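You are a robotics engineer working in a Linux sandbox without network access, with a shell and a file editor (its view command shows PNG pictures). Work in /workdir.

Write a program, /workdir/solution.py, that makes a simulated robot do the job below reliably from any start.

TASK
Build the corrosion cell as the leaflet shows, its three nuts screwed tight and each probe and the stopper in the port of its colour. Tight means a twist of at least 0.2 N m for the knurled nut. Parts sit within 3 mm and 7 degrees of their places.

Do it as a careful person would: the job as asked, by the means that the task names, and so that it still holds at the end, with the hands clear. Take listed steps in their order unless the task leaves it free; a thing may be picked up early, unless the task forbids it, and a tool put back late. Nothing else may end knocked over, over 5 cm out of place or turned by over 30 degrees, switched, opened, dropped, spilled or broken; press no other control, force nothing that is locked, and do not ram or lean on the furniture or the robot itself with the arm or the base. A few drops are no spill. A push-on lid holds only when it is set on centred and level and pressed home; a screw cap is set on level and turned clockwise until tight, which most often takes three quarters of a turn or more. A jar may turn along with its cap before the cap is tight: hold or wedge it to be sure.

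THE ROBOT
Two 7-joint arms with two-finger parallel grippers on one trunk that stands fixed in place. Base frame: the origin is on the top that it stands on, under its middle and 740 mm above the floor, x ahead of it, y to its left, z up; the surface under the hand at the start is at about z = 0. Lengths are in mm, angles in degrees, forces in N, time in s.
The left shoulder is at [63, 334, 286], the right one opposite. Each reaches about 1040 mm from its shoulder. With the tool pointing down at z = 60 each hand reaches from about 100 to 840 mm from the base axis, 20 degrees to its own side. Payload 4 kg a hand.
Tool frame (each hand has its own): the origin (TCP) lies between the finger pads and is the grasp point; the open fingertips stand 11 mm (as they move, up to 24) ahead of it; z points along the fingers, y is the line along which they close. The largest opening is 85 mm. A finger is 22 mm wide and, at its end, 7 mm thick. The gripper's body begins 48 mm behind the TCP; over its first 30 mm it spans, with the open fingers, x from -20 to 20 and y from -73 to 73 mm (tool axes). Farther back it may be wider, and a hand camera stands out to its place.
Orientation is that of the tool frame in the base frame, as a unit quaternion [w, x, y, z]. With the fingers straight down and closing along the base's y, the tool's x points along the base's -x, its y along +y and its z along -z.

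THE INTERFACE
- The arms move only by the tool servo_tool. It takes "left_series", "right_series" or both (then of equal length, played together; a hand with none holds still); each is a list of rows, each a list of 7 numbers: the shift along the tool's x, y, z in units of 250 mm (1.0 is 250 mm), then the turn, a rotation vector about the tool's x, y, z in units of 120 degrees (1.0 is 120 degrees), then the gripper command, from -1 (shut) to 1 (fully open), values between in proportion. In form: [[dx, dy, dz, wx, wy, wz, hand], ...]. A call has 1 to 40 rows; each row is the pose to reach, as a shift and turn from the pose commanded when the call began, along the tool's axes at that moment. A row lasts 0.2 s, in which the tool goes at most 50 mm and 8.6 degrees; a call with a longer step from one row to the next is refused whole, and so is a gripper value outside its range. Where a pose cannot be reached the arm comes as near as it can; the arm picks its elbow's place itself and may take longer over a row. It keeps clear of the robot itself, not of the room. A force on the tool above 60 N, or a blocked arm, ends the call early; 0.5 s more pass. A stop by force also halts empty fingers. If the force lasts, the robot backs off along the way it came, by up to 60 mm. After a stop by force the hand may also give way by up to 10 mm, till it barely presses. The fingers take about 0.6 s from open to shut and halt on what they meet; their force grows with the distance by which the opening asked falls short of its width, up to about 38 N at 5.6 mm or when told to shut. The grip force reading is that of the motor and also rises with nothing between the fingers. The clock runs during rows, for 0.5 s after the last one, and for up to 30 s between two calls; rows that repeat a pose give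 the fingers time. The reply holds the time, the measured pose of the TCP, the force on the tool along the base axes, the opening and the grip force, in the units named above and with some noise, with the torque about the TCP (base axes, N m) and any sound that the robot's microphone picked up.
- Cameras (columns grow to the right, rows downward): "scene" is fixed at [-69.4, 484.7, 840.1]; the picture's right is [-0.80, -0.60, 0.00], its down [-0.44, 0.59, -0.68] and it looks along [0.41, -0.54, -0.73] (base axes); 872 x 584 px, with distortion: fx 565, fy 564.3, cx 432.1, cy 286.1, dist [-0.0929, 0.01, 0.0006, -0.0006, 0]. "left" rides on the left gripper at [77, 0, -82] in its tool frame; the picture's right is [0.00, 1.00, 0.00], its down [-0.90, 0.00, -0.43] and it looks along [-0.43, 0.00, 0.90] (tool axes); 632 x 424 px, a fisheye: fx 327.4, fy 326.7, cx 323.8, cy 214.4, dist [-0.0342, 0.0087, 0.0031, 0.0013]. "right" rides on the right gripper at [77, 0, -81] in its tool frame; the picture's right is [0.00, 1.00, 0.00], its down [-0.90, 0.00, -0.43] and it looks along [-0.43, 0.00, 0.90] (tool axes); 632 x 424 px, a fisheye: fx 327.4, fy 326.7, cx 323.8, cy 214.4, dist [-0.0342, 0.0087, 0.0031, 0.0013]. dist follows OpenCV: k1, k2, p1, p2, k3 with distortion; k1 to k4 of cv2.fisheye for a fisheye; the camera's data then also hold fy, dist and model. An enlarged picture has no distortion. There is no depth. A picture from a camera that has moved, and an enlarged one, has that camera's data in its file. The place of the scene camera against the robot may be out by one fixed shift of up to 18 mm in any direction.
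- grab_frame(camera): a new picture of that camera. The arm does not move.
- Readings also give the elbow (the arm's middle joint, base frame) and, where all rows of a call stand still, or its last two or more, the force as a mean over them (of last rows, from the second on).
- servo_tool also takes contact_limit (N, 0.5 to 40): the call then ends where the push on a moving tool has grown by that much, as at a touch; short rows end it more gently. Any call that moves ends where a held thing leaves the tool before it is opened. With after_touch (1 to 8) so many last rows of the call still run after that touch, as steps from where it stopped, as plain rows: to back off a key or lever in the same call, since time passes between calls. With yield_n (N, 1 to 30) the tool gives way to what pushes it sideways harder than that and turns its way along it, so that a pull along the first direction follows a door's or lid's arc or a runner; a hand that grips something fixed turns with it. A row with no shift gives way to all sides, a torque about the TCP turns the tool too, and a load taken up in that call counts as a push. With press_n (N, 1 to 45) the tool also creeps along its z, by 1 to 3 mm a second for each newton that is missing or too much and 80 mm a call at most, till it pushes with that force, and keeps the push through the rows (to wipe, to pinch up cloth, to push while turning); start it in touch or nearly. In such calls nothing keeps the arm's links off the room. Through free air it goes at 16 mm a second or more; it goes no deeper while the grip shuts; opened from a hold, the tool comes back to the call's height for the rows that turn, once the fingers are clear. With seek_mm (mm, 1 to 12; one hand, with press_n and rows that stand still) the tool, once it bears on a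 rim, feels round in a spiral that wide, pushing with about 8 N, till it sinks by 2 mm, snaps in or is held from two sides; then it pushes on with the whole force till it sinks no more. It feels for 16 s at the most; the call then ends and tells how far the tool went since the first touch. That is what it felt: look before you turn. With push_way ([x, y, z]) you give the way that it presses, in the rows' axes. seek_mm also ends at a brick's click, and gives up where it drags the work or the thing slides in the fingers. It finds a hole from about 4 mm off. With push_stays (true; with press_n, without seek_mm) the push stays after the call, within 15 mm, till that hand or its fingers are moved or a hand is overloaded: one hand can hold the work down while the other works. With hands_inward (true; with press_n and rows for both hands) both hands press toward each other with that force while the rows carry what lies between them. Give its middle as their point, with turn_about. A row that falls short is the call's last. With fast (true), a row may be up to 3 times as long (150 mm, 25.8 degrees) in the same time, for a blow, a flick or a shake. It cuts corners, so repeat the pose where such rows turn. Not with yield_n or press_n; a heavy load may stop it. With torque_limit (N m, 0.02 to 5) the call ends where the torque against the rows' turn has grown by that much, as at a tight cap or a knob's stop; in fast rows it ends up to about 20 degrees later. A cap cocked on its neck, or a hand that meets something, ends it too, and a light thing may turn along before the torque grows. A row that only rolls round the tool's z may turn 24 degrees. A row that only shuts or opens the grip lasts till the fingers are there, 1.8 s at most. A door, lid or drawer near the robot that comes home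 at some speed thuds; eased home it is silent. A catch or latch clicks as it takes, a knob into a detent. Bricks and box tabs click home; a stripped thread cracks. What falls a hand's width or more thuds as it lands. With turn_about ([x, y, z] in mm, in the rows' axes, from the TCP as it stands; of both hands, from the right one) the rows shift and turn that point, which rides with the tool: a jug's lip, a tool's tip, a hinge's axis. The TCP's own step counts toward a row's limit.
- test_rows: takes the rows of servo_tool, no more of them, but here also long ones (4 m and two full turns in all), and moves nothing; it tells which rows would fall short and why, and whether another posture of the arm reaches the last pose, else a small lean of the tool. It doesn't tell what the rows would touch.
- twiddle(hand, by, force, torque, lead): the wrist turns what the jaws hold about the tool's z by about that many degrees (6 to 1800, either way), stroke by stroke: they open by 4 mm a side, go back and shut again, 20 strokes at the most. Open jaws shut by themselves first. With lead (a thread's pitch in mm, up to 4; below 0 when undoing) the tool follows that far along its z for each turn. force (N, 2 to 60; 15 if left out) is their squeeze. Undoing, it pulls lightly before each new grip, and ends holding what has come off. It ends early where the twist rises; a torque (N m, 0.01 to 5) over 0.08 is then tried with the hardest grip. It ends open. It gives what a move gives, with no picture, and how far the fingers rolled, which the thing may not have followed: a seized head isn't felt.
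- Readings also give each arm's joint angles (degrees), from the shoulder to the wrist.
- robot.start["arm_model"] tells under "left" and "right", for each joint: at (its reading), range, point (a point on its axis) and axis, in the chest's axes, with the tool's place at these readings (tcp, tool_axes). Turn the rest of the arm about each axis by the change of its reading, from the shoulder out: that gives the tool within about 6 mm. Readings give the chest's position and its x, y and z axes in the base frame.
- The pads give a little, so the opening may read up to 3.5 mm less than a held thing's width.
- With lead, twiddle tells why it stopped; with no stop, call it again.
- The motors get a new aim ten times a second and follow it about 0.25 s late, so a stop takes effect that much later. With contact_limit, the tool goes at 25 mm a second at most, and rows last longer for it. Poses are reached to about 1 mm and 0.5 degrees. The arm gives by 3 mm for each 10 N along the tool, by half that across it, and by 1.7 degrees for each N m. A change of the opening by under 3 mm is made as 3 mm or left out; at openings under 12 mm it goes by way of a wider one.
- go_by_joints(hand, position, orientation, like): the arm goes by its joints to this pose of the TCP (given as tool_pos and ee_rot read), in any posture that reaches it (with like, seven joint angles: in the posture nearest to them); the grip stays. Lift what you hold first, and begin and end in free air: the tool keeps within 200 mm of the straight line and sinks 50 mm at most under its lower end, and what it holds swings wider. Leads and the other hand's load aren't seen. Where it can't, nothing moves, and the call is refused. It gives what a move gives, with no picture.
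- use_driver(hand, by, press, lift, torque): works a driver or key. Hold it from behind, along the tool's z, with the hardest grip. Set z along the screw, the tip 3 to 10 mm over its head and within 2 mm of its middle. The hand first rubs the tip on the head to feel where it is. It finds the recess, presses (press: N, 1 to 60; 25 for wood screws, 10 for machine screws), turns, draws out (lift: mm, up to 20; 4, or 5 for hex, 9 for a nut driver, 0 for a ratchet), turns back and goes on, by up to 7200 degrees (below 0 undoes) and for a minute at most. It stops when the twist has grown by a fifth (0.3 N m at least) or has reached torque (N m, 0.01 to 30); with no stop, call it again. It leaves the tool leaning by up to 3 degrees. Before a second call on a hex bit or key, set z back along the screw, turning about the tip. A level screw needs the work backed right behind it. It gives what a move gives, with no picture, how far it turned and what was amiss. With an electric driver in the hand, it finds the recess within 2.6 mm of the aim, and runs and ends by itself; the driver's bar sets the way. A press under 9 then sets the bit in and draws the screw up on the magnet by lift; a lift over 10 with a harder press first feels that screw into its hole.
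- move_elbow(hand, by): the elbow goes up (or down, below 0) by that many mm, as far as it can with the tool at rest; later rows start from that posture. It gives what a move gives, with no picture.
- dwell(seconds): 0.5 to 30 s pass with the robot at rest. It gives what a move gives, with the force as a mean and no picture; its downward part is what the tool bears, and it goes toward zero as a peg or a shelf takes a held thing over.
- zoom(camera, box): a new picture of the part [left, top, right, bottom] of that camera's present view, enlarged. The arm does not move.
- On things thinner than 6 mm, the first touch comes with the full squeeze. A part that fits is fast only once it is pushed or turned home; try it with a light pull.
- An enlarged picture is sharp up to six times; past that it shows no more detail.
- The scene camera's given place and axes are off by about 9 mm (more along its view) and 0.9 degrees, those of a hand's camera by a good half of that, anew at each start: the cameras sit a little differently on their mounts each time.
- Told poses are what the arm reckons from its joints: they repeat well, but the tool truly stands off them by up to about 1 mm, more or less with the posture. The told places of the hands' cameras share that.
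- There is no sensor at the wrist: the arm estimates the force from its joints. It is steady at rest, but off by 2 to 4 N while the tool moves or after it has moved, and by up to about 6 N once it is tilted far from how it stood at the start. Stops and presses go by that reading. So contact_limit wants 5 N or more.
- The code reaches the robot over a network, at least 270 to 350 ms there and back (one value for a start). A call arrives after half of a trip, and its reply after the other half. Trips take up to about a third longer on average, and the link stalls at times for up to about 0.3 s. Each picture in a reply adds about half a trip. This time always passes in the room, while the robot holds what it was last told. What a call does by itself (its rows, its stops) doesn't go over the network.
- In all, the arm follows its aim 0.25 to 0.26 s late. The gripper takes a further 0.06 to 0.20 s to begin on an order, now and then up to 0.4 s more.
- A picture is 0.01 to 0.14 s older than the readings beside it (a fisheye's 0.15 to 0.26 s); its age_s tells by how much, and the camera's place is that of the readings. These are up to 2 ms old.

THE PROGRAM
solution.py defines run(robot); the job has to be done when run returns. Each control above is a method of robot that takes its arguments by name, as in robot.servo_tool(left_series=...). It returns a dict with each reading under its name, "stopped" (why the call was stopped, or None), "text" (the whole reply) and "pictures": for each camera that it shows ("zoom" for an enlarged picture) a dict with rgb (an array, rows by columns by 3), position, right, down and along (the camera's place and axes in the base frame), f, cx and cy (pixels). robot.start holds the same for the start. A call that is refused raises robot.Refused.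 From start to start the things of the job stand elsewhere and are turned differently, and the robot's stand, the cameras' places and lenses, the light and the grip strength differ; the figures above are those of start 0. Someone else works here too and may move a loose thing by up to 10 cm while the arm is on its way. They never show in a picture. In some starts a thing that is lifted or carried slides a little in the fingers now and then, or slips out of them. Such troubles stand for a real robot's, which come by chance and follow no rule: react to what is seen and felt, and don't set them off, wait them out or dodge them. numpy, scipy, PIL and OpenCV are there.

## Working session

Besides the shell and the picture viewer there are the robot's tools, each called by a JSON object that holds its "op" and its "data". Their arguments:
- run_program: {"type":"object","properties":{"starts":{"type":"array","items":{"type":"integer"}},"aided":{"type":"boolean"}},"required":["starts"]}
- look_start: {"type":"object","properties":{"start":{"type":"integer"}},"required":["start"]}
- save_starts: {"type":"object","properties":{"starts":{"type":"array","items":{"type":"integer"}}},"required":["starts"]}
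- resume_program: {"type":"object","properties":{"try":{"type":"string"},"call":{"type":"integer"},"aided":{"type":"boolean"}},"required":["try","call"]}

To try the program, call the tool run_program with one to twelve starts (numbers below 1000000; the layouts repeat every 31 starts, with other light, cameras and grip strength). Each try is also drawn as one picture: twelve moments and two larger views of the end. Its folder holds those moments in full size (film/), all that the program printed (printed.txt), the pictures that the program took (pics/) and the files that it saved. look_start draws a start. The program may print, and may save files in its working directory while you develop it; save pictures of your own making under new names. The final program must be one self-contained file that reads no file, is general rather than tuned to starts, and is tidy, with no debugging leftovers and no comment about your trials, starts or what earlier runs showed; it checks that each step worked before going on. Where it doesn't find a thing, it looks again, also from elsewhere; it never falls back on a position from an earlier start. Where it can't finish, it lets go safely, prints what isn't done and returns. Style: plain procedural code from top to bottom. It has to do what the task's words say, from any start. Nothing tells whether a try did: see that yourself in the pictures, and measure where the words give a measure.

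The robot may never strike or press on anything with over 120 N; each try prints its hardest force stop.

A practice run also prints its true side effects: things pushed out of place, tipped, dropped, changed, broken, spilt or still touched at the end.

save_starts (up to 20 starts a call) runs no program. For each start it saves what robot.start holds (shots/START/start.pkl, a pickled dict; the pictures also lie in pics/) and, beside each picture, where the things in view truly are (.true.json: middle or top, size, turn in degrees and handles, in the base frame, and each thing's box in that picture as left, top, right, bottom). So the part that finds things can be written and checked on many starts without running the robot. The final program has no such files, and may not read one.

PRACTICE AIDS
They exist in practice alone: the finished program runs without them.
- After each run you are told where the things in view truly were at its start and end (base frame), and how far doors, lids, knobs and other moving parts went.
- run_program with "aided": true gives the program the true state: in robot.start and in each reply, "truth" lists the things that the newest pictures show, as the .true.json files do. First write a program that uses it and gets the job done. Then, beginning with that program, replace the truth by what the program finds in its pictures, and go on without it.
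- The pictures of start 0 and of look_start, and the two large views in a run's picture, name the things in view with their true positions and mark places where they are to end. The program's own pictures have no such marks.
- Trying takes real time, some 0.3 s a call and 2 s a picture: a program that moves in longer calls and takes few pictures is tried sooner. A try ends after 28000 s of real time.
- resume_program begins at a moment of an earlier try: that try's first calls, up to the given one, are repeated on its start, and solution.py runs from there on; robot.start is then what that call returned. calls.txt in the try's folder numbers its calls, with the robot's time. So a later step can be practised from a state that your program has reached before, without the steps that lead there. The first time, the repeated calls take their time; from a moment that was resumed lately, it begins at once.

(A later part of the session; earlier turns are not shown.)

```bash
cd /workdir; cat dev/expc.py; cat dev/exp5.py; cat dev/a2.py; cat dev/a3.py; cat dev/mont.py
```

```text
import pickle
def rep(h, tag, r):
    t = r['text'].split('\n'); extra = [l for l in t if not l.startswith(('left_', 'right_', 'chest', 'clock', 'left j', 'right j'))]
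    print(tag, r.get('clock'), r[h + '_tool_pos'], 'F', r[h + '_wrist_force'], 'T', r[h + '_torque'], 'w', r[h + '_width'], r[h + '_grasp_force'], [e[:400] for e in extra])
def pic(h, name, box=None):
    r = ask('grab_frame', camera=h); out = {'raw': r['pictures'][h], 'now': {k: v for k, v in state.now.items() if k != 'pictures'}, 'truth': r.get('truth')}
    cv2.imwrite(name + '.png', out['raw']['rgb'][..., ::-1])
    if box:
        out['zoom'] = ask('zoom', camera=h, box=box)['pictures']['zoom']; cv2.imwrite(name + '_z.png', out['zoom']['rgb'][..., ::-1])
    pickle.dump(out, open(name + '.pkl', 'wb'))
    return r
def tr(r, name):
    t = r['truth']; t = t['things'] if isinstance(t, dict) else t
    print('   truth', [(x['name'], x['centre'], x['yaw'], x['tilt'], x['foot_top_z']) for x in t if name in x['name']])
BOX = [214, 150, 434, 370]
def carry(h, name, src, zsrc, hsrc, dst, zdst, hdst, w, safe=200, tname=None, press=None):
    R = tool_axes(hsrc)
    go_by_joints(h, [*src, safe], R); set_opening(h, min(85, w + 22)); pic(h, name + '0')
    move(h, [*src, zsrc + 40]); pic(h, name + '1', BOX)
    rep(h, name + ' down', move(h, [*src, zsrc], contact_limit=10))
    rep(h, name + ' grip', set_opening(h, 0))
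    rep(h, name + ' up', move(h, [*src, safe])); tr(pic(h, name + '2', BOX), tname or name)
    rep(h, name + ' over', go_by_joints(h, [*dst, safe], tool_axes(hdst))); tr(pic(h, name + '3', BOX), tname or name)
    return R
def put(h, name, dst, zdst, w, above=20, safe=200, tname=None, press=None):
    move(h, [*dst, zdst + above]); pic(h, name + '4', BOX)
    rep(h, name + ' set', move(h, [*dst, zdst - 3], step=3, contact_limit=8))
    tr(pic(h, name + '5'), tname or name)
    if press:
        rep(h, name + ' press', play(h, [state.aim[h]] * 8, press_n=press)); tr(pic(h, name + '5b'), tname or name)
    rep(h, name + ' open', set_opening(h, w + 12))
    move(h, [*dst, safe]); tr(pic(h, name + '6', BOX), tname or name)
import time, pickle
def polar(hand, az, r, z):
    a = math.radians(az * SIDE[hand])
    return SHOULDER[hand] * [1, 1, 0] + [r * math.cos(a), r * math.sin(a), z], tool_axes(az * SIDE[hand])
def run(robot):
    begin(robot); t0 = time.time(); out = []
    for h in HANDS:
        out.append((h, robot.start['pictures'][h], {k: v for k, v in state.now.items() if k not in ('pictures',)}))
    for h in HANDS:
        p, R = state.aim[h]; move(h, [p[0], p[1], 420], step=45)
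    for h in HANDS:
        go_by_joints(h, *polar(h, 55, 380, 420))
    sc = ask('grab_frame', camera='scene')['pictures']['scene']
    for h in HANDS:
        for az in (55, 0, -50):
            go_by_joints(h, *polar(h, az, 380, 420))
            out.append((h, ask('grab_frame', camera=h)['pictures'][h], {k: v for k, v in state.now.items() if k != 'pictures'}))
        go_by_joints(h, *polar(h, 30, 350, 420))
    pickle.dump((out, sc), open('survey.pkl', 'wb'))
    print('time', time.time() - t0, t0 % 10000)
    if abs(robot.start['left_tool_pos'][0] - 460.3) < 1:
        go_by_joints('left', [330, 250, 330], turn(UP, -90) @ np.diag([-1., 1, -1]) @ turn([0, 1, 0], -55))
        for k, hd in enumerate((0, 90)):
            go_by_joints('right', [330, -170, 170], tool_axes(hd))
            z = ask('zoom', camera='left', box=[186, 112, 466, 392])['pictures']['zoom']
            pickle.dump((z, state.now['right_tool_pos']), open('g%d.pkl' % k, 'wb'))
import pickle,numpy as np,cv2,sys
from scipy.optimize import least_squares
from scipy.ndimage import map_coordinates, gaussian_filter1d
from scipy.spatial.transform import Rotation as Rot
sys.path.insert(0,'dev')
from base import q2R
np.set_printoptions(precision=3,suppress=True,linewidth=200)
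D=pickle.load(open('runs/005_start0/cal.pkl','rb'))
RC = Rot.from_matrix(np.array([[0, -0.9026, -0.4305], [1, 0, 0], [0, -0.4305, 0.9026]])).as_matrix()
def pix(pic,v):
    if 'dist' not in pic: return np.stack([pic['cx']-.5+pic['f']*v[...,0]/v[...,2],pic['cy']-.5+pic['f']*v[...,1]/v[...,2]],-1)
    r=np.hypot(v[...,0],v[...,1]); th=np.arctan2(r,v[...,2]); k=pic['dist']
    td=th*(1+k[0]*th**2+k[1]*th**4+k[2]*th**6+k[3]*th**8)/r
    return np.stack([pic['cx']-.5+pic['f']*td*v[...,0],pic['cy']-.5+pic['fy']*td*v[...,1]],-1)
def edges(pic,C,Rc,c,r,w):
    a=np.linspace(0,2*np.pi,90,endpoint=False); u=np.stack([np.cos(a),np.sin(a),0*a],-1)
    s=np.arange(-w,w,0.05); P=c+u[:,None]*(r+s)[None,:,None]
    v=(P-C)@Rc; uv=pix(pic,v); img=pic['rgb'].astype(float); f=img[...,0]+img[...,1]-img[...,2]
    g=gaussian_filter1d(map_coordinates(f,[uv[...,1],uv[...,0]],order=1),4,axis=1,order=1)
    k=np.argmin(g,1); return v[np.arange(90),k]
for kind in (3,2):
  for mode in 'AB':
    for hand in ('right','left'):
        obs=[]
        for d in D:
            if d[0]!=hand: continue
            pic=d[kind]; Rc=np.array([d[2]['right'],d[2]['down'],d[2]['along']]).T; Rc=Rot.from_matrix(Rc).as_matrix(); R=Rc@RC.T
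            C=d[2]['position'] if mode=='A' else np.array(d[1][hand+'_tool_pos'])+R@np.array([77,0,-81.7])
            c=np.array([326,-121,16.])
            for w in (10,3,1.5):
                v=edges(pic,C,Rc,c,24.5,w); d_=v@Rc.T; P=C+d_*((16-C[2])/d_[:,2])[:,None]
                s=least_squares(lambda x:np.hypot(*(P[:,:2]-x[:2]).T)-x[2],[*c[:2],24.5],loss='soft_l1',f_scale=.1); c[:2]=s.x[:2]
            obs.append((C,Rc,R,v))
        def res(x,split=False):
            out=[]
            for C,Rc,R,v in obs:
                C2=C+R@x[:3]; R2=Rot.from_rotvec(R@x[3:6],degrees=True).as_matrix()@Rc
                d_=(v*[1,1,1+x[10]/100])@R2.T; P=C2+d_*((x[8]-C2[2])/d_[:,2])[:,None]
                if split: out.append(least_squares(lambda y:np.hypot(*(P[:,:2]-y[:2]).T)-y[2],[*x[6:8],24.5],loss='soft_l1',f_scale=.1).x-x[[6,7,9]])
                else: out.append(np.hypot(*(P[:,:2]-x[6:8]).T)-x[9])
            return np.array(out) if split else np.concatenate(out)
        s=least_squares(res,[0,0,0,0,0,0,326,-121,16,24.5,0],loss='soft_l1',f_scale=.3)
        print(kind,mode,hand,s.x,'rms',res(s.x).std())
        
exec(open('dev/a2.py').read().split('for kind in')[0])
CAL={'right':np.array([-2.703,-3.277,6.143,0.199,0.385,-0.17]),'left':np.array([-5.256,0.897,7.858,-0.368,-0.168,-0.232])}
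def cam(h,pic):
    Rc=Rot.from_matrix(np.array([pic['right'],pic['down'],pic['along']]).T).as_matrix(); R=Rc@RC.T; x=CAL[h]
    return pic['position']+R@x[:3], Rot.from_rotvec(R@x[3:6],degrees=True).as_matrix()@Rc
def ortho(h,pic,c,z,half,res,yaw=0):
    C,Rc=cam(h,pic); g=np.arange(-half,half,res)+res/2; X,Y=np.meshgrid(g,-g); a=np.radians(yaw)
    P=np.stack([c[0]+X*np.cos(a)-Y*np.sin(a),c[1]+X*np.sin(a)+Y*np.cos(a),0*X+z],-1)
    uv=pix(pic,(P-C)@Rc).astype(np.float32)
    return cv2.remap(pic['rgb'],uv[...,0],uv[...,1],cv2.INTER_CUBIC)
if __name__=='__main__':
    from scipy import ndimage as ni
    z,pic=pickle.load(open('runs/003_start0/lid.pkl','rb'))
    for zz in (10,10.5,11,12):
        im=ortho('left',z,[358,111],zz,100,0.2,-6).astype(float)
        g=im.min(-1); m=ni.binary_fill_holes(g>170); lab,n=ni.label(m); m=lab==lab[500,500]
        cnt=cv2.findContours(m.astype(np.uint8),cv2.RETR_EXTERNAL,cv2.CHAIN_APPROX_NONE)[0][0][:,0]*[.2,-.2]+[-99.9,99.9]
        k=cnt[:,1]>-50
        s=least_squares(lambda x:np.hypot(*(cnt[k]-x[:2]).T)-x[2],[0,0,83]); c=s.x[:2]; print(zz,'outline',s.x, 'flat',np.polyfit(*(cnt[(cnt[:,1]<-50)&(abs(cnt[:,0])<40)]-c).T,1))
        lab,n=ni.label(ni.binary_fill_holes(m&(g<135)))
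        for i in range(1,n+1):
            a=(lab==i).sum()*.04
            if a<25: continue
            cy,cx=ni.center_of_mass(lab==i); p=np.array([cx*.2-99.9,99.9-cy*.2])-c
            print('  ',p,'r %.2f a %.2f d %.2f'%(np.hypot(*p),np.degrees(np.arctan2(p[1],p[0])),2*np.sqrt(a/np.pi)))
    A=ortho('left',z,[358,111],10,95,0.2,-6)
    B=ortho('left',D[15][2],[326.56,-120.7],12,95,0.2,25)
    for im in (A,B):
        for k in range(-90,91,10):
            q=int((k+95)/.2); im[q,::6]=(255,0,255); im[::6,q]=(255,0,255)
    cv2.imwrite('pics/m.png',np.hstack([A,B])[...,::-1])
import sys
from PIL import Image, ImageDraw
def mont(files, out, cols=3, size=None, rot=0):
    ims=[Image.open(f).convert('RGB').rotate(rot) for f in files]
    if size: ims=[i.resize((size,int(size*i.height/i.width)),Image.LANCZOS) for i in ims]
    w=max(i.width for i in ims); h=max(i.height for i in ims); rows=(len(ims)+cols-1)//cols
    W=Image.new('RGB',(w*cols,h*rows))
    for k,i in enumerate(ims):
        W.paste(i,((k%cols)*w,(k//cols)*h)); ImageDraw.Draw(W).text(((k%cols)*w+3,(k//cols)*h+3),'/'.join(files[k].split('/')[-3:])[-44:],fill=(255,255,0))
    W.save(out)
if __name__=='__main__':
    mont(sys.argv[4:],'/workdir/pics/m.png',int(sys.argv[1]),int(sys.argv[2]) or None,int(sys.argv[3]))
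```

View /workdir/start0/pics/000_scene.png

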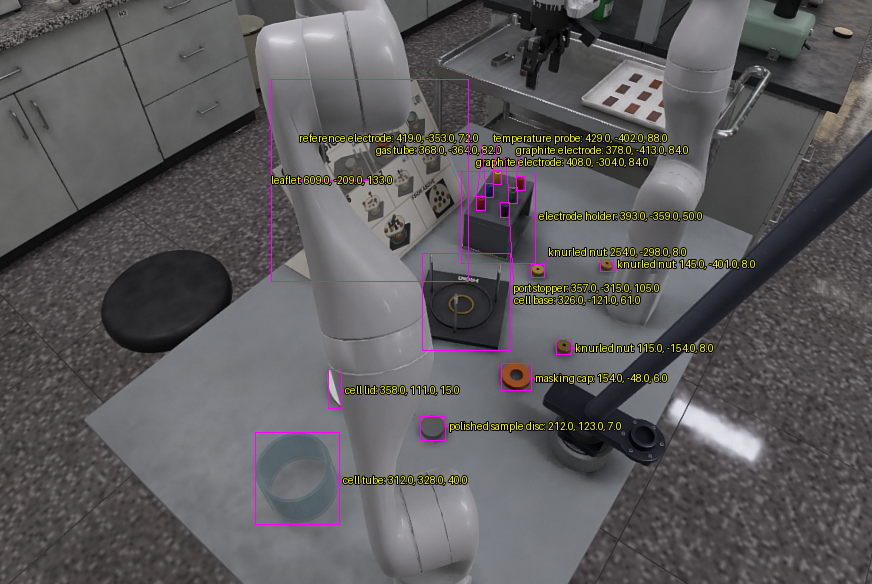

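```bash
cd /workdir; ls shots/0 shots/0/pics; python3 -c "
import json,glob
f=glob.glob('shots/0/pics/*scene*.true.json')[0]
d=json.load(open(f))
print(json.dumps(d)[:5000])
"; ls runs; ls runs/009_start0 runs/009_start0/pics
```

```text
shots/0:
pics
start.pkl

shots/0/pics:
000_left.json
000_left.png
000_left.true.json
000_right.json
000_right.png
000_right.true.json
000_scene.json
000_scene.png
000_scene.true.json
{"time_s": 0.0, "things": [{"name": "cell base", "centre": [326.0, -121.0, 61.0], "size": [170.0, 170.0, 121.0], "yaw": 25.0, "tilt": 0, "foot_top_z": [0.0, 121.0], "box": [422, 253, 510, 350]}, {"name": "polished sample disc", "centre": [212.0, 123.0, 7.0], "size": [40.0, 40.0, 14.0], "yaw": 100.0, "tilt": 0, "foot_top_z": [0.0, 14.0], "box": [420, 416, 445, 440]}, {"name": "masking cap", "centre": [154.0, -48.0, 6.0], "size": [51.0, 51.0, 12.0], "yaw": -12.0, "tilt": 0, "foot_top_z": [0.0, 12.0], "box": [501, 363, 531, 390]}, {"name": "cell tube", "centre": [312.0, 328.0, 40.0], "size": [109.0, 109.0, 80.0], "yaw": 136.0, "tilt": 0, "foot_top_z": [0.0, 80.0], "box": [255, 432, 339, 524]}, {"name": "cell lid", "centre": [358.0, 111.0, 15.0], "size": [166.0, 149.0, 30.0], "yaw": -6.0, "tilt": 0, "foot_top_z": [0.0, 30.0], "box": [328, 369, 341, 408]}, {"name": "graphite electrode", "centre": [408.0, -304.0, 84.0], "size": [17.0, 17.0, 91.0], "yaw": -168.0, "tilt": 0, "foot_top_z": [38.0, 129.0], "box": [476, 196, 485, 210]}, {"name": "graphite electrode", "centre": [378.0, -413.0, 84.0], "size": [17.0, 17.0, 91.0], "yaw": -168.0, "tilt": 0, "foot_top_z": [38.0, 129.0], "box": [516, 176, 525, 190]}, {"name": "gas tube", "centre": [368.0, -364.0, 82.0], "size": [17.0, 17.0, 104.0], "yaw": -168.0, "tilt": 0, "foot_top_z": [30.0, 134.0], "box": [508, 187, 517,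 203]}, {"name": "temperature probe", "centre": [429.0, -402.0, 88.0], "size": [17.0, 17.0, 83.0], "yaw": -168.0, "tilt": 0, "foot_top_z": [46.0, 129.0], "box": [493, 170, 501, 184]}, {"name": "port stopper", "centre": [357.0, -315.0, 105.0], "size": [17.0, 17.0, 42.0], "yaw": -168.0, "tilt": 0, "foot_top_z": [84.0, 126.0], "box": [500, 202, 509, 217]}, {"name": "reference electrode", "centre": [419.0, -353.0, 72.0], "size": [17.0, 17.0, 115.0], "yaw": -168.0, "tilt": 0, "foot_top_z": [14.0, 129.0], "box": [485, 183, 493, 197]}, {"name": "knurled nut", "centre": [115.0, -154.0, 8.0], "size": [26.0, 26.0, 16.0], "yaw": -13.0, "tilt": 0, "foot_top_z": [0.0, 16.0], "box": [556, 339, 571, 354]}, {"name": "knurled nut", "centre": [254.0, -298.0, 8.0], "size": [26.0, 26.0, 16.0], "yaw": 35.0, "tilt": 0, "foot_top_z": [0.0, 16.0], "box": [531, 264, 544, 277]}, {"name": "knurled nut", "centre": [145.0, -401.0, 8.0], "size": [26.0, 26.0, 16.0], "yaw": 45.0, "tilt": 0, "foot_top_z": [0.0, 16.0], "box": [600, 259, 613, 271]}, {"name": "electrode holder", "centre": [393.0, -359.0, 50.0], "size": [164.0, 110.0, 100.0], "yaw": -78.0, "tilt": 0, "foot_top_z": [0.0, 100.0], "box": [461, 171, 535, 263]}, {"name": "leaflet", "centre": [609.0, -209.0, 133.0], "size": [420.0, 193.0, 265.0], "yaw": -89.0, "tilt": 0, "foot_top_z": [0.0, 265.0], "box": [271, 79, 468, 281]}]}
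002_start0
003_start0
004_start0
005_start0
006_start0
007_start0
008_start0
009_start0
009_start1
009_start3
009_start6
runs/009_start0:
calls.txt
film
film.png
g0.pkl
g1.pkl
pics
printed.txt
solution.py
survey.pkl

runs/009_start0/pics:
000_left.json
000_left.png
000_right.json
000_right.png
000_scene.json
000_scene.png
007_scene.json
007_scene.png
009_left.json
009_left.png
012_left.json
012_left.png
014_left.json
014_left.png
018_right.json
018_right.png
020_right.json
020_right.png
023_right.json
023_right.png
029_zoom.json
029_zoom.png
032_zoom.json
032_zoom.png
```

```bash
cd /workdir; python3 dev/mont.py 3 632 0 runs/009_start3/pics/0{09,12,14}_left.png runs/009_start3/pics/0{18,20,23}_right.png runs/009_start3/pics/000_left.png runs/009_start3/pics/000_right.png runs/009_start3/pics/007_scene.png; cat runs/009_start3/calls.txt | cut -c1-150; python3 - <<'E'
import json,glob
for s in range(20):
    T={}
    for f in glob.glob(f'shots/{s}/pics/*.true.json'):
        for t in json.load(open(f))['things']:
            T[(t['name'],tuple(t['centre']))]=t
    out=[]
    for (n,c),t in T.items():
        k={'cell base':'B','polished sample disc':'d','masking cap':'c','cell tube':'T','cell lid':'L','knurled nut':'n','electrode holder':'H','leaflet':'F'}.get(n)
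        if k: out.append((k,f"{k}({c[0]:.0f},{c[1]:.0f}"+(f",{t['yaw']:.0f})" if k in 'BLHF' else ')')))
    print(s,' '.join(o for k,o in sorted(out)))
E
```

```text
1 1.1 s servo_tool
2 2.4 s servo_tool
3 10.2 s go_by_joints
4 18.4 s go_by_joints
5 18.8 s grab_frame
6 20.0 s go_by_joints
7 20.3 s grab_frame
8 23.9 s go_by_joints
9 24.2 s grab_frame
10 27.6 s go_by_joints
11 27.9 s grab_frame
12 32.5 s go_by_joints
13 33.6 s go_by_joints
14 34.0 s grab_frame
15 37.6 s go_by_joints
16 37.9 s grab_frame
17 41.2 s go_by_joints
18 41.5 s grab_frame
19 46.2 s go_by_joints
0 B(326,-121,25) F(609,-209,-89) H(393,-359,-78) L(358,111,-6) T(312,328) c(154,-48) d(212,123) n(115,-154) n(145,-401) n(254,-298)
1 B(324,163,-23) F(604,85,-90) H(315,-92,-59) L(454,487,-54) T(224,366) c(108,520) d(254,546) n(115,2) n(168,222) n(466,66)
2 B(203,45,-90) F(604,-65,-90) H(294,-174,-118) L(486,277,114) T(171,219) c(291,333) d(201,376) n(166,-73) n(367,14) n(453,-151)
3 B(295,-236,-72) F(601,-324,-90) H(286,-458,-80) L(536,61,-54) T(152,-1) c(358,117) d(261,158) n(440,-338) n(93,-220) n(98,-463)
4 B(310,-98,94) F(583,-253,-92) H(262,-342,-75) L(437,105,-4) T(154,168) c(292,317) d(139,-64) n(154,-356) n(414,-345) n(98,-197)
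5 B(296,93,-89) F(595,-74,-87) H(321,-107,-87) L(505,346,108) T(43,150) c(242,495) d(362,513) n(194,-58) n(219,-221) n(442,38)
6 B(249,68,154) F(604,-15,-90) H(307,-169,-109) L(490,373,108) T(291,423) c(56,430) d(451,182) n(181,-164) n(422,64) n(467,-127)
7 B(341,172,155) F(588,-28,-84) H(303,-119,-76) L(522,450,53) T(59,137) c(291,446) d(126,410) n(129,-129) n(174,-9) n(438,-37)
8 B(298,-13,-85) F(567,-136,-93) H(363,-212,-94) L(499,289,99) T(209,208) c(366,256) d(199,343) n(154,-18) n(314,-373) n(426,-77)
9 B(283,-1,177) F(564,-104,-88) H(358,-267,-94) L(524,249,91) T(331,264) c(131,138) d(233,148) n(249,-317) n(405,146) n(426,-98)
10 B(279,-41,176) F(604,-115,-90) H(242,-280,-71) L(429,210,-90) T(228,165) c(282,282) d(42,202) n(126,-87) n(442,-72) n(453,-212)
11 B(235,211,-66) F(596,-20,-86) H(275,-14,-112) L(487,392,-76) T(137,534) c(320,381) d(276,564) n(205,-171) n(371,-158) n(99,-127)
12 B(306,-40,-88) F(594,-69,-88) H(279,-277,-86) L(500,252,3) T(300,150) c(326,364) d(112,190) n(175,-49) n(386,-259) n(80,-11)
13 B(376,10,75) F(602,-98,-90) H(386,-205,-101) L(466,302,118) T(248,343) c(200,117) d(264,240) n(226,27) n(370,-380) n(89,-218)
14 B(277,-112,7) F(612,-222,-91) H(337,-397,-90) L(373,123,-104) T(124,74) c(199,203) d(119,202) n(141,-214) n(214,-360) n(446,-398)
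15 B(212,30,15) F(581,-95,-92) H(220,-237,-66) L(505,274,97) T(202,233) c(130,427) d(328,368) n(341,-271) n(355,15) n(433,-77)
16 B(299,10,-88) F(604,-74,-88) H(345,-189,-93) L(454,276,-126) T(232,262) c(205,435) d(109,104) n(251,-328) n(387,-347) n(459,-14)
17 B(308,95,-99) F(587,-75,-84) H(319,-147,-72) L(504,349,10) T(225,312) c(354,458) d(227,461) n(125,42) n(157,-88) n(342,-342)
18 B(338,-136,137) F(586,-40,-47) H(480,-310,-54) L(194,108,79) T(61,-143) c(-55,-71) d(115,-37) n(242,-264) n(426,-451) n(517,-203)
19 B(208,-33,24) F(593,-148,-92) H(416,-191,-93) L(544,205,87) T(205,163) c(281,355) d(380,171) n(327,-416) n(375,106) n(430,10)Traceback (most recent call last):
  File "/workdir/dev/mont.py", line 12, in <module>
    mont(sys.argv[4:],'/workdir/pics/m.png',int(sys.argv[1]),int(sys.argv[2]) or None,int(sys.argv[3]))
    ~~~~^^^^^^^^^^^^^^^^^^^^^^^^^^^^^^^^^^^^^^^^^^^^^^^^^^^^^^^^^^^^^^^^^^^^^^^^^^^^^^^^^^^^^^^^^^^^^^^
  File "/workdir/dev/mont.py", line 4, in mont
    ims=[Image.open(f).convert('RGB').rotate(rot) for f in files]
         ~~~~~~~~~~^^^
    fp = builtins.open(filename, "rb")
FileNotFoundError: [Errno 2] No such file or directory: 'runs/009_start3/pics/020_right.png'
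```

View /workdir/pics/m.png

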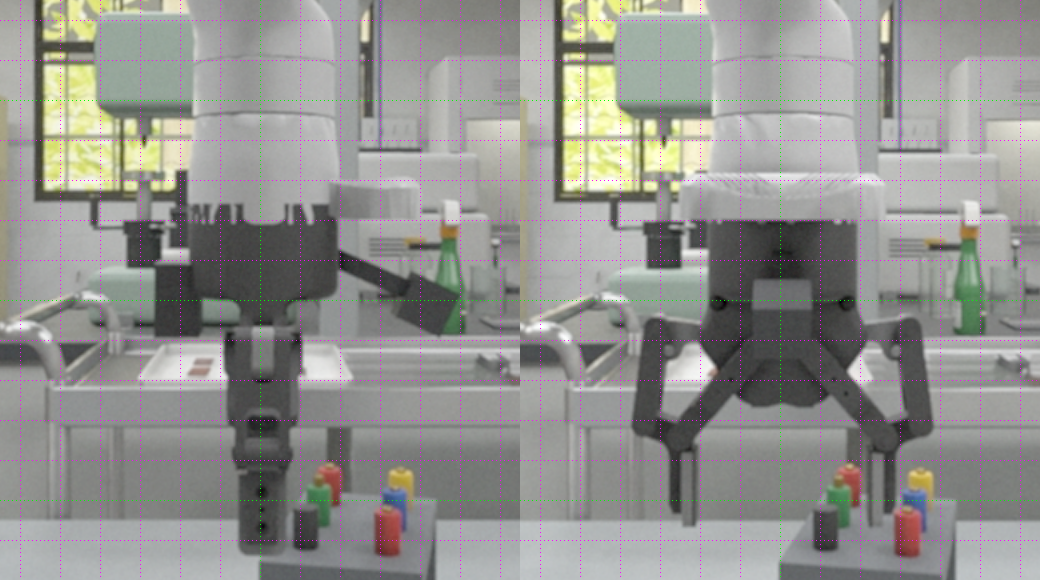

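```bash
cd /workdir; python3 dev/mont.py 3 560 0 $(ls runs/009_start3/pics/*_left.png | tail -3) $(ls runs/009_start3/pics/*_right.png | tail -3)  runs/009_start3/pics/000_left.png runs/009_start3/pics/000_right.png $(ls runs/009_start3/pics/*_scene.png | tail -1)
```

```text
(no output)
```

View /workdir/pics/m.png

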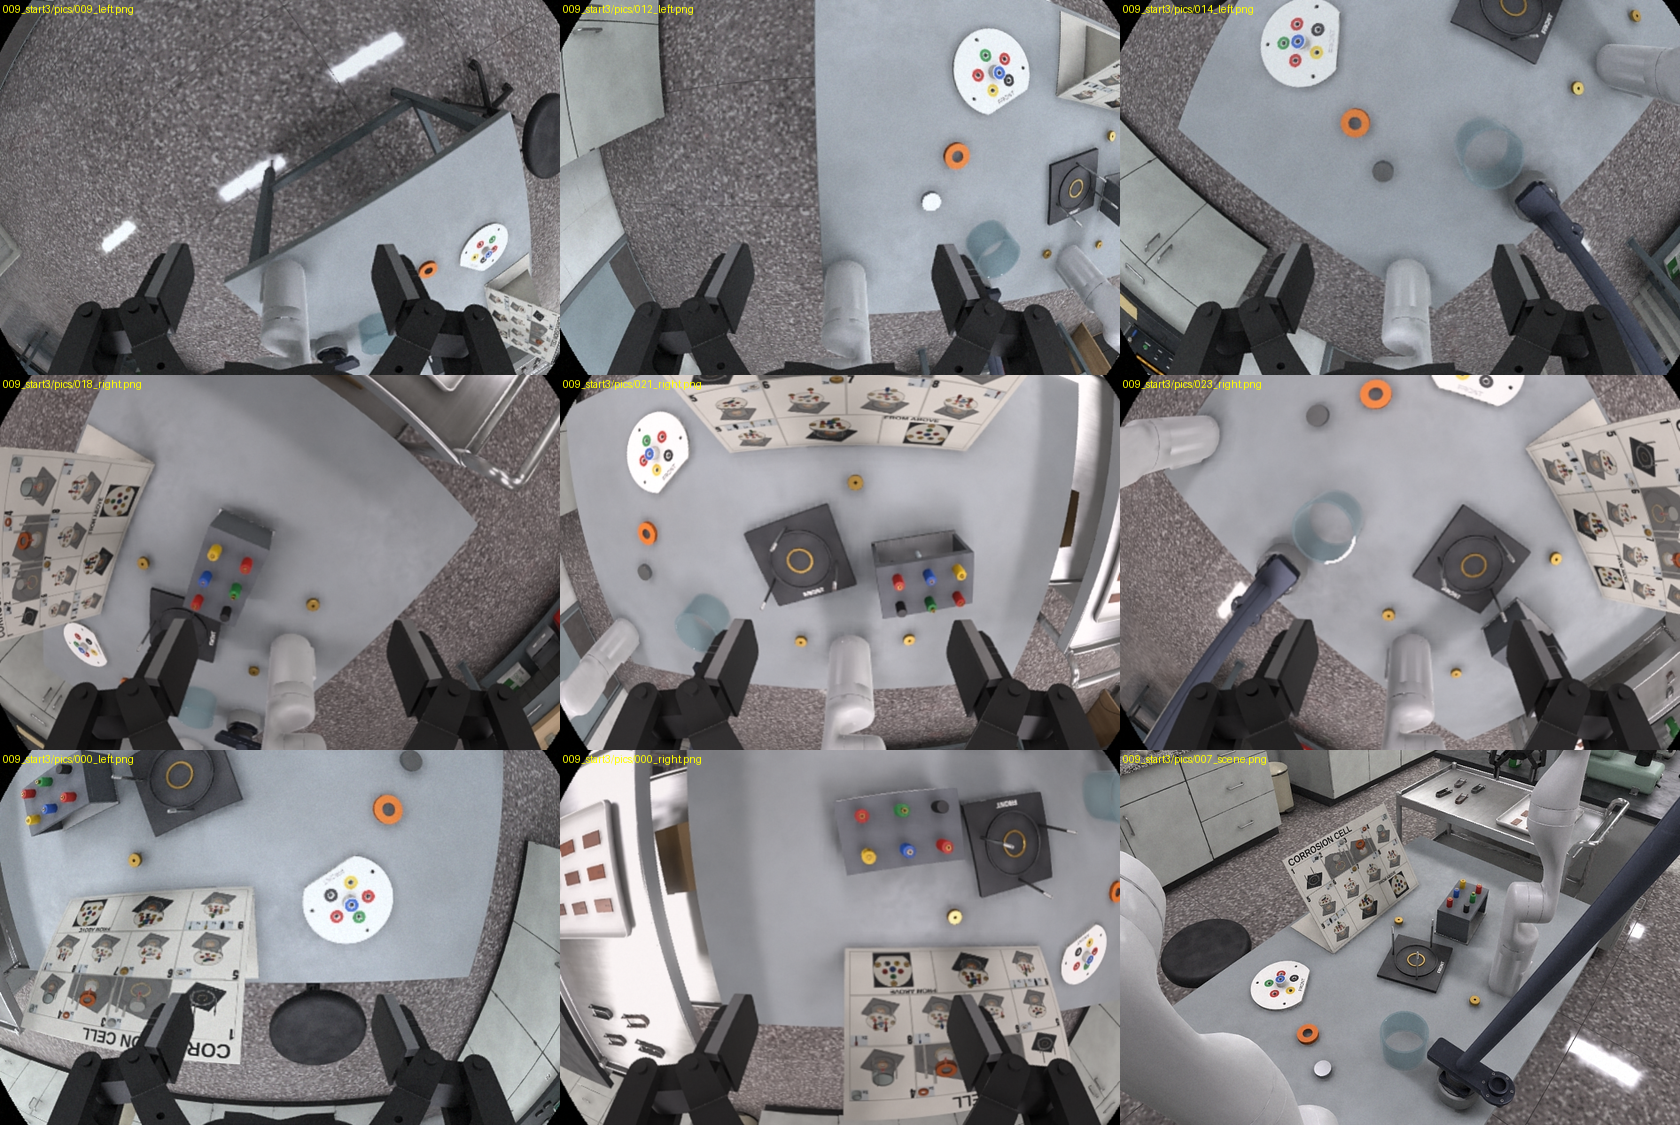

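```bash
cd /workdir
python3 - <<'E'
import pickle,numpy as np,cv2
s=pickle.load(open('shots/0/start.pkl','rb'))
print([k for k in s]); 
for j in s['arm_model']['left']['joints'] if 'joints' in s['arm_model']['left'] else s['arm_model']['left']: print(j)
print({k:(v if k!='rgb' else v.shape) for k,v in s['pictures']['left'].items()})
ims=[]
for st,idx in ((0,4),(0,7),(6,4),(6,7),(1,4),(1,7)):
    out,sc=pickle.load(open(f'runs/009_start{st}/survey.pkl','rb'))
    ims.append(out[idx][1]['rgb'])
cv2.imwrite('pics/m.png',np.vstack([np.hstack(ims[:2]),np.hstack(ims[2:4]),np.hstack(ims[4:])])[...,::-1])
E
```

```text
['stopped', 'text', 'clock', 'left_tool_pos', 'left_ee_rot', 'left_wrist_force', 'left_torque', 'left_width', 'left_grasp_force', 'left_joint angles', 'left_elbow', 'right_tool_pos', 'right_ee_rot', 'right_wrist_force', 'right_torque', 'right_width', 'right_grasp_force', 'right_joint angles', 'right_elbow', 'chest position', 'chest axes', 'pictures', 'arm_model']
at
range
point
axis
slides
tcp
tool_axes
{'position': array([383.8,   8.2, 487.5]), 'right': array([-0.e+00,  1.e+00, -4.e-04]), 'down': array([9.024e-01, 1.000e-04, 4.309e-01]), 'along': array([ 4.309e-01, -4.000e-04, -9.024e-01]), 'f': 327.4, 'cx': 323.8, 'cy': 214.4, 'fy': 326.7, 'dist': array([-0.0342,  0.0087,  0.0031,  0.0013]), 'model': 'fisheye', 'age_s': 0.258, 'rgb': (424, 632, 3)}
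```

View /workdir/pics/m.png

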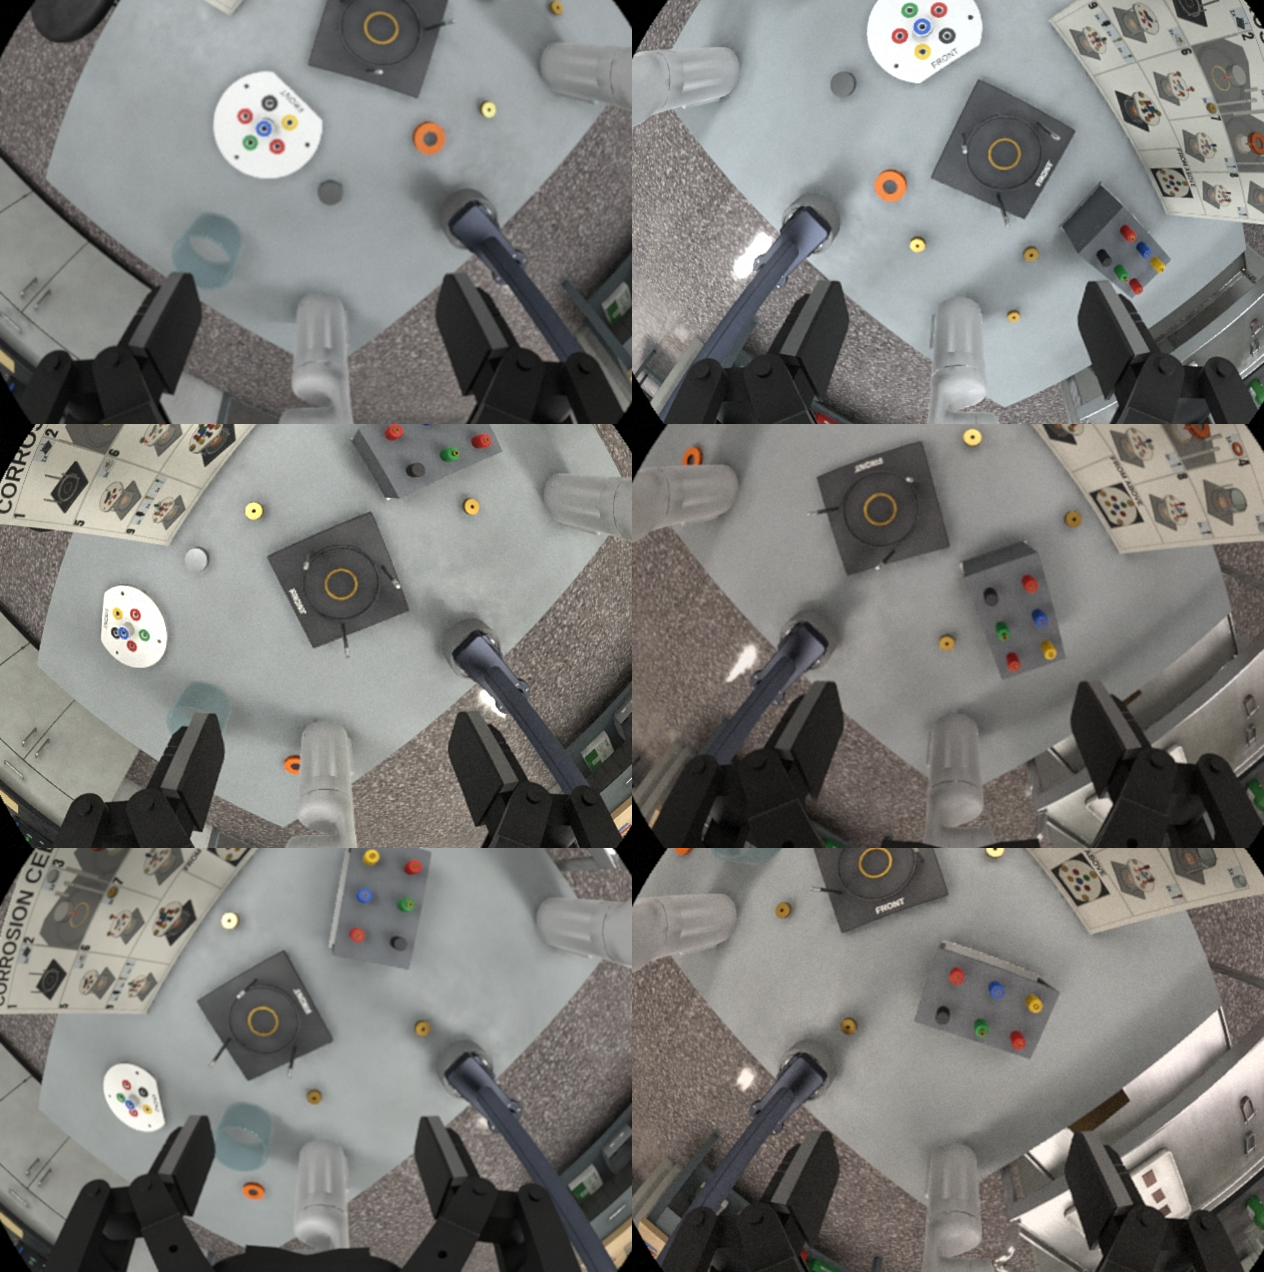

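```bash
cd /workdir; cat > dev/a5.py <<'E'
import pickle,numpy as np,cv2
def pix(pic,v):
    k=pic['dist']
    if len(k)==5:
        return cv2.projectPoints(v.reshape(-1,3),np.zeros(3),np.zeros(3),np.array([[pic['f'],0,pic['cx']],[0,pic['fy'],pic['cy']],[0,0,1]]),np.array(k))[0].reshape(*v.shape[:-1],2)
    r=np.hypot(v[...,0],v[...,1]); th=np.arctan2(r,v[...,2])
    td=th*(1+k[0]*th**2+k[1]*th**4+k[2]*th**6+k[3]*th**8)/r
    return np.stack([pic['cx']-.5+pic['f']*td*v[...,0],pic['cy']-.5+pic['fy']*td*v[...,1]],-1)
def plane(pic):
    X,Z=np.meshgrid(np.arange(-330,120.),np.arange(640,-20.,-1)); P=np.stack([X,0*X,Z],-1)
    uv=pix(pic,(P-pic['position'])@np.array([pic['right'],pic['down'],pic['along']]).T).astype(np.float32)
    im=cv2.remap(pic['rgb'],uv[...,0],uv[...,1],cv2.INTER_CUBIC); im=(255*(im/255.)**.6).astype(np.uint8)
    for x in range(-300,101,50): im[::4,x+330]=(255,0,255) if x else (0,255,0)
    for z in range(0,601,50): im[640-z,::4]=(255,0,255) if z%100 else (0,255,0)
    return im
out,sc=pickle.load(open('runs/009_start0/survey.pkl','rb'))
o3,sc3=pickle.load(open('runs/009_start3/survey.pkl','rb'))
s=pickle.load(open('shots/0/start.pkl','rb'));print(s['arm_model']['left']['range'], out[4][1]['position'], sc3['position'])
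cv2.imwrite('pics/m.png',np.hstack([plane(p) for p in (sc,sc3,out[4][1],out[7][1])])[...,::-1])
E
python3 dev/a5.py
```

```text
[[-175.0, 175.0], [-126.0, 126.0], [-175.0, 175.0], [2.0, 145.0], [-175.0, 175.0], [-117.0, 117.0], [-175.0, 175.0]] [354.8 -20.  501. ] [-153.7  400.9  847.4]
```

View /workdir/pics/m.png

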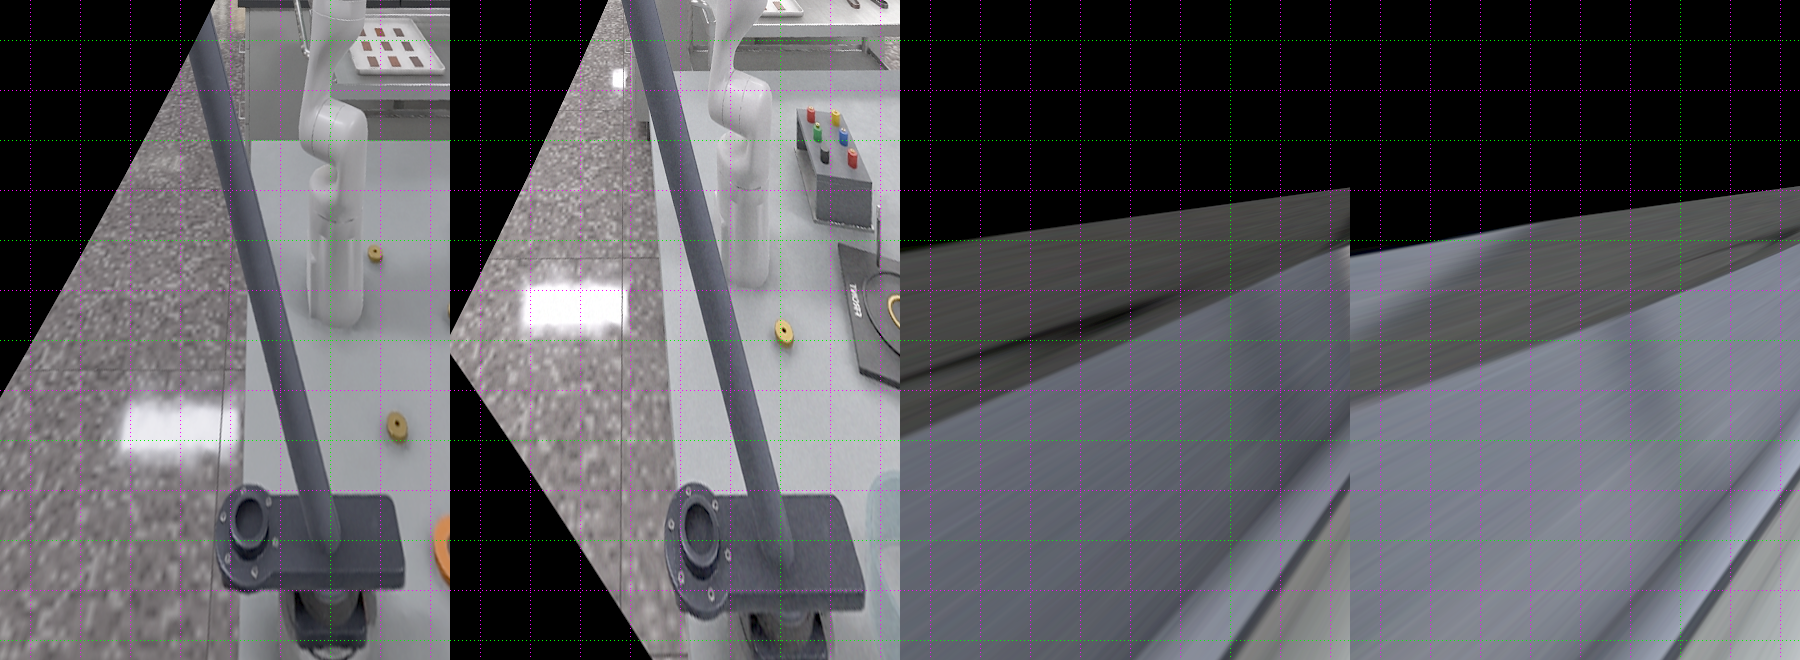

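```bash
cd /workdir; cat > dev/a6.py <<'E'
exec(open('dev/a5.py').read().split('def plane')[0])
def plane(pic,z):
    X,Y=np.meshgrid(np.arange(-140,110.,.7),np.arange(90,-90.,-.7)); P=np.stack([X,Y,0*X+z],-1)
    uv=pix(pic,(P-pic['position'])@np.array([pic['right'],pic['down'],pic['along']]).T).astype(np.float32)
    im=cv2.remap(pic['rgb'],uv[...,0],uv[...,1],cv2.INTER_CUBIC); im=(255*(im/255.)**.6).astype(np.uint8)
    for x in range(-125,101,25): im[::4,int((x+140)/.7)]=(255,0,255) if x else (0,255,0)
    for y in range(-75,76,25): im[int((90-y)/.7),::4]=(255,0,255) if y else (0,255,0)
    return im
out,sc=pickle.load(open('runs/009_start0/survey.pkl','rb'))
o3,sc3=pickle.load(open('runs/009_start3/survey.pkl','rb'))
ps=(sc,sc3,out[4][1],o3[3][1],out[5][1])
cv2.imwrite('pics/m.png',np.vstack([np.hstack([plane(p,z) for p in ps]) for z in (0,105)])[...,::-1])
E
python3 dev/a6.py
```

```text
(no output)
```

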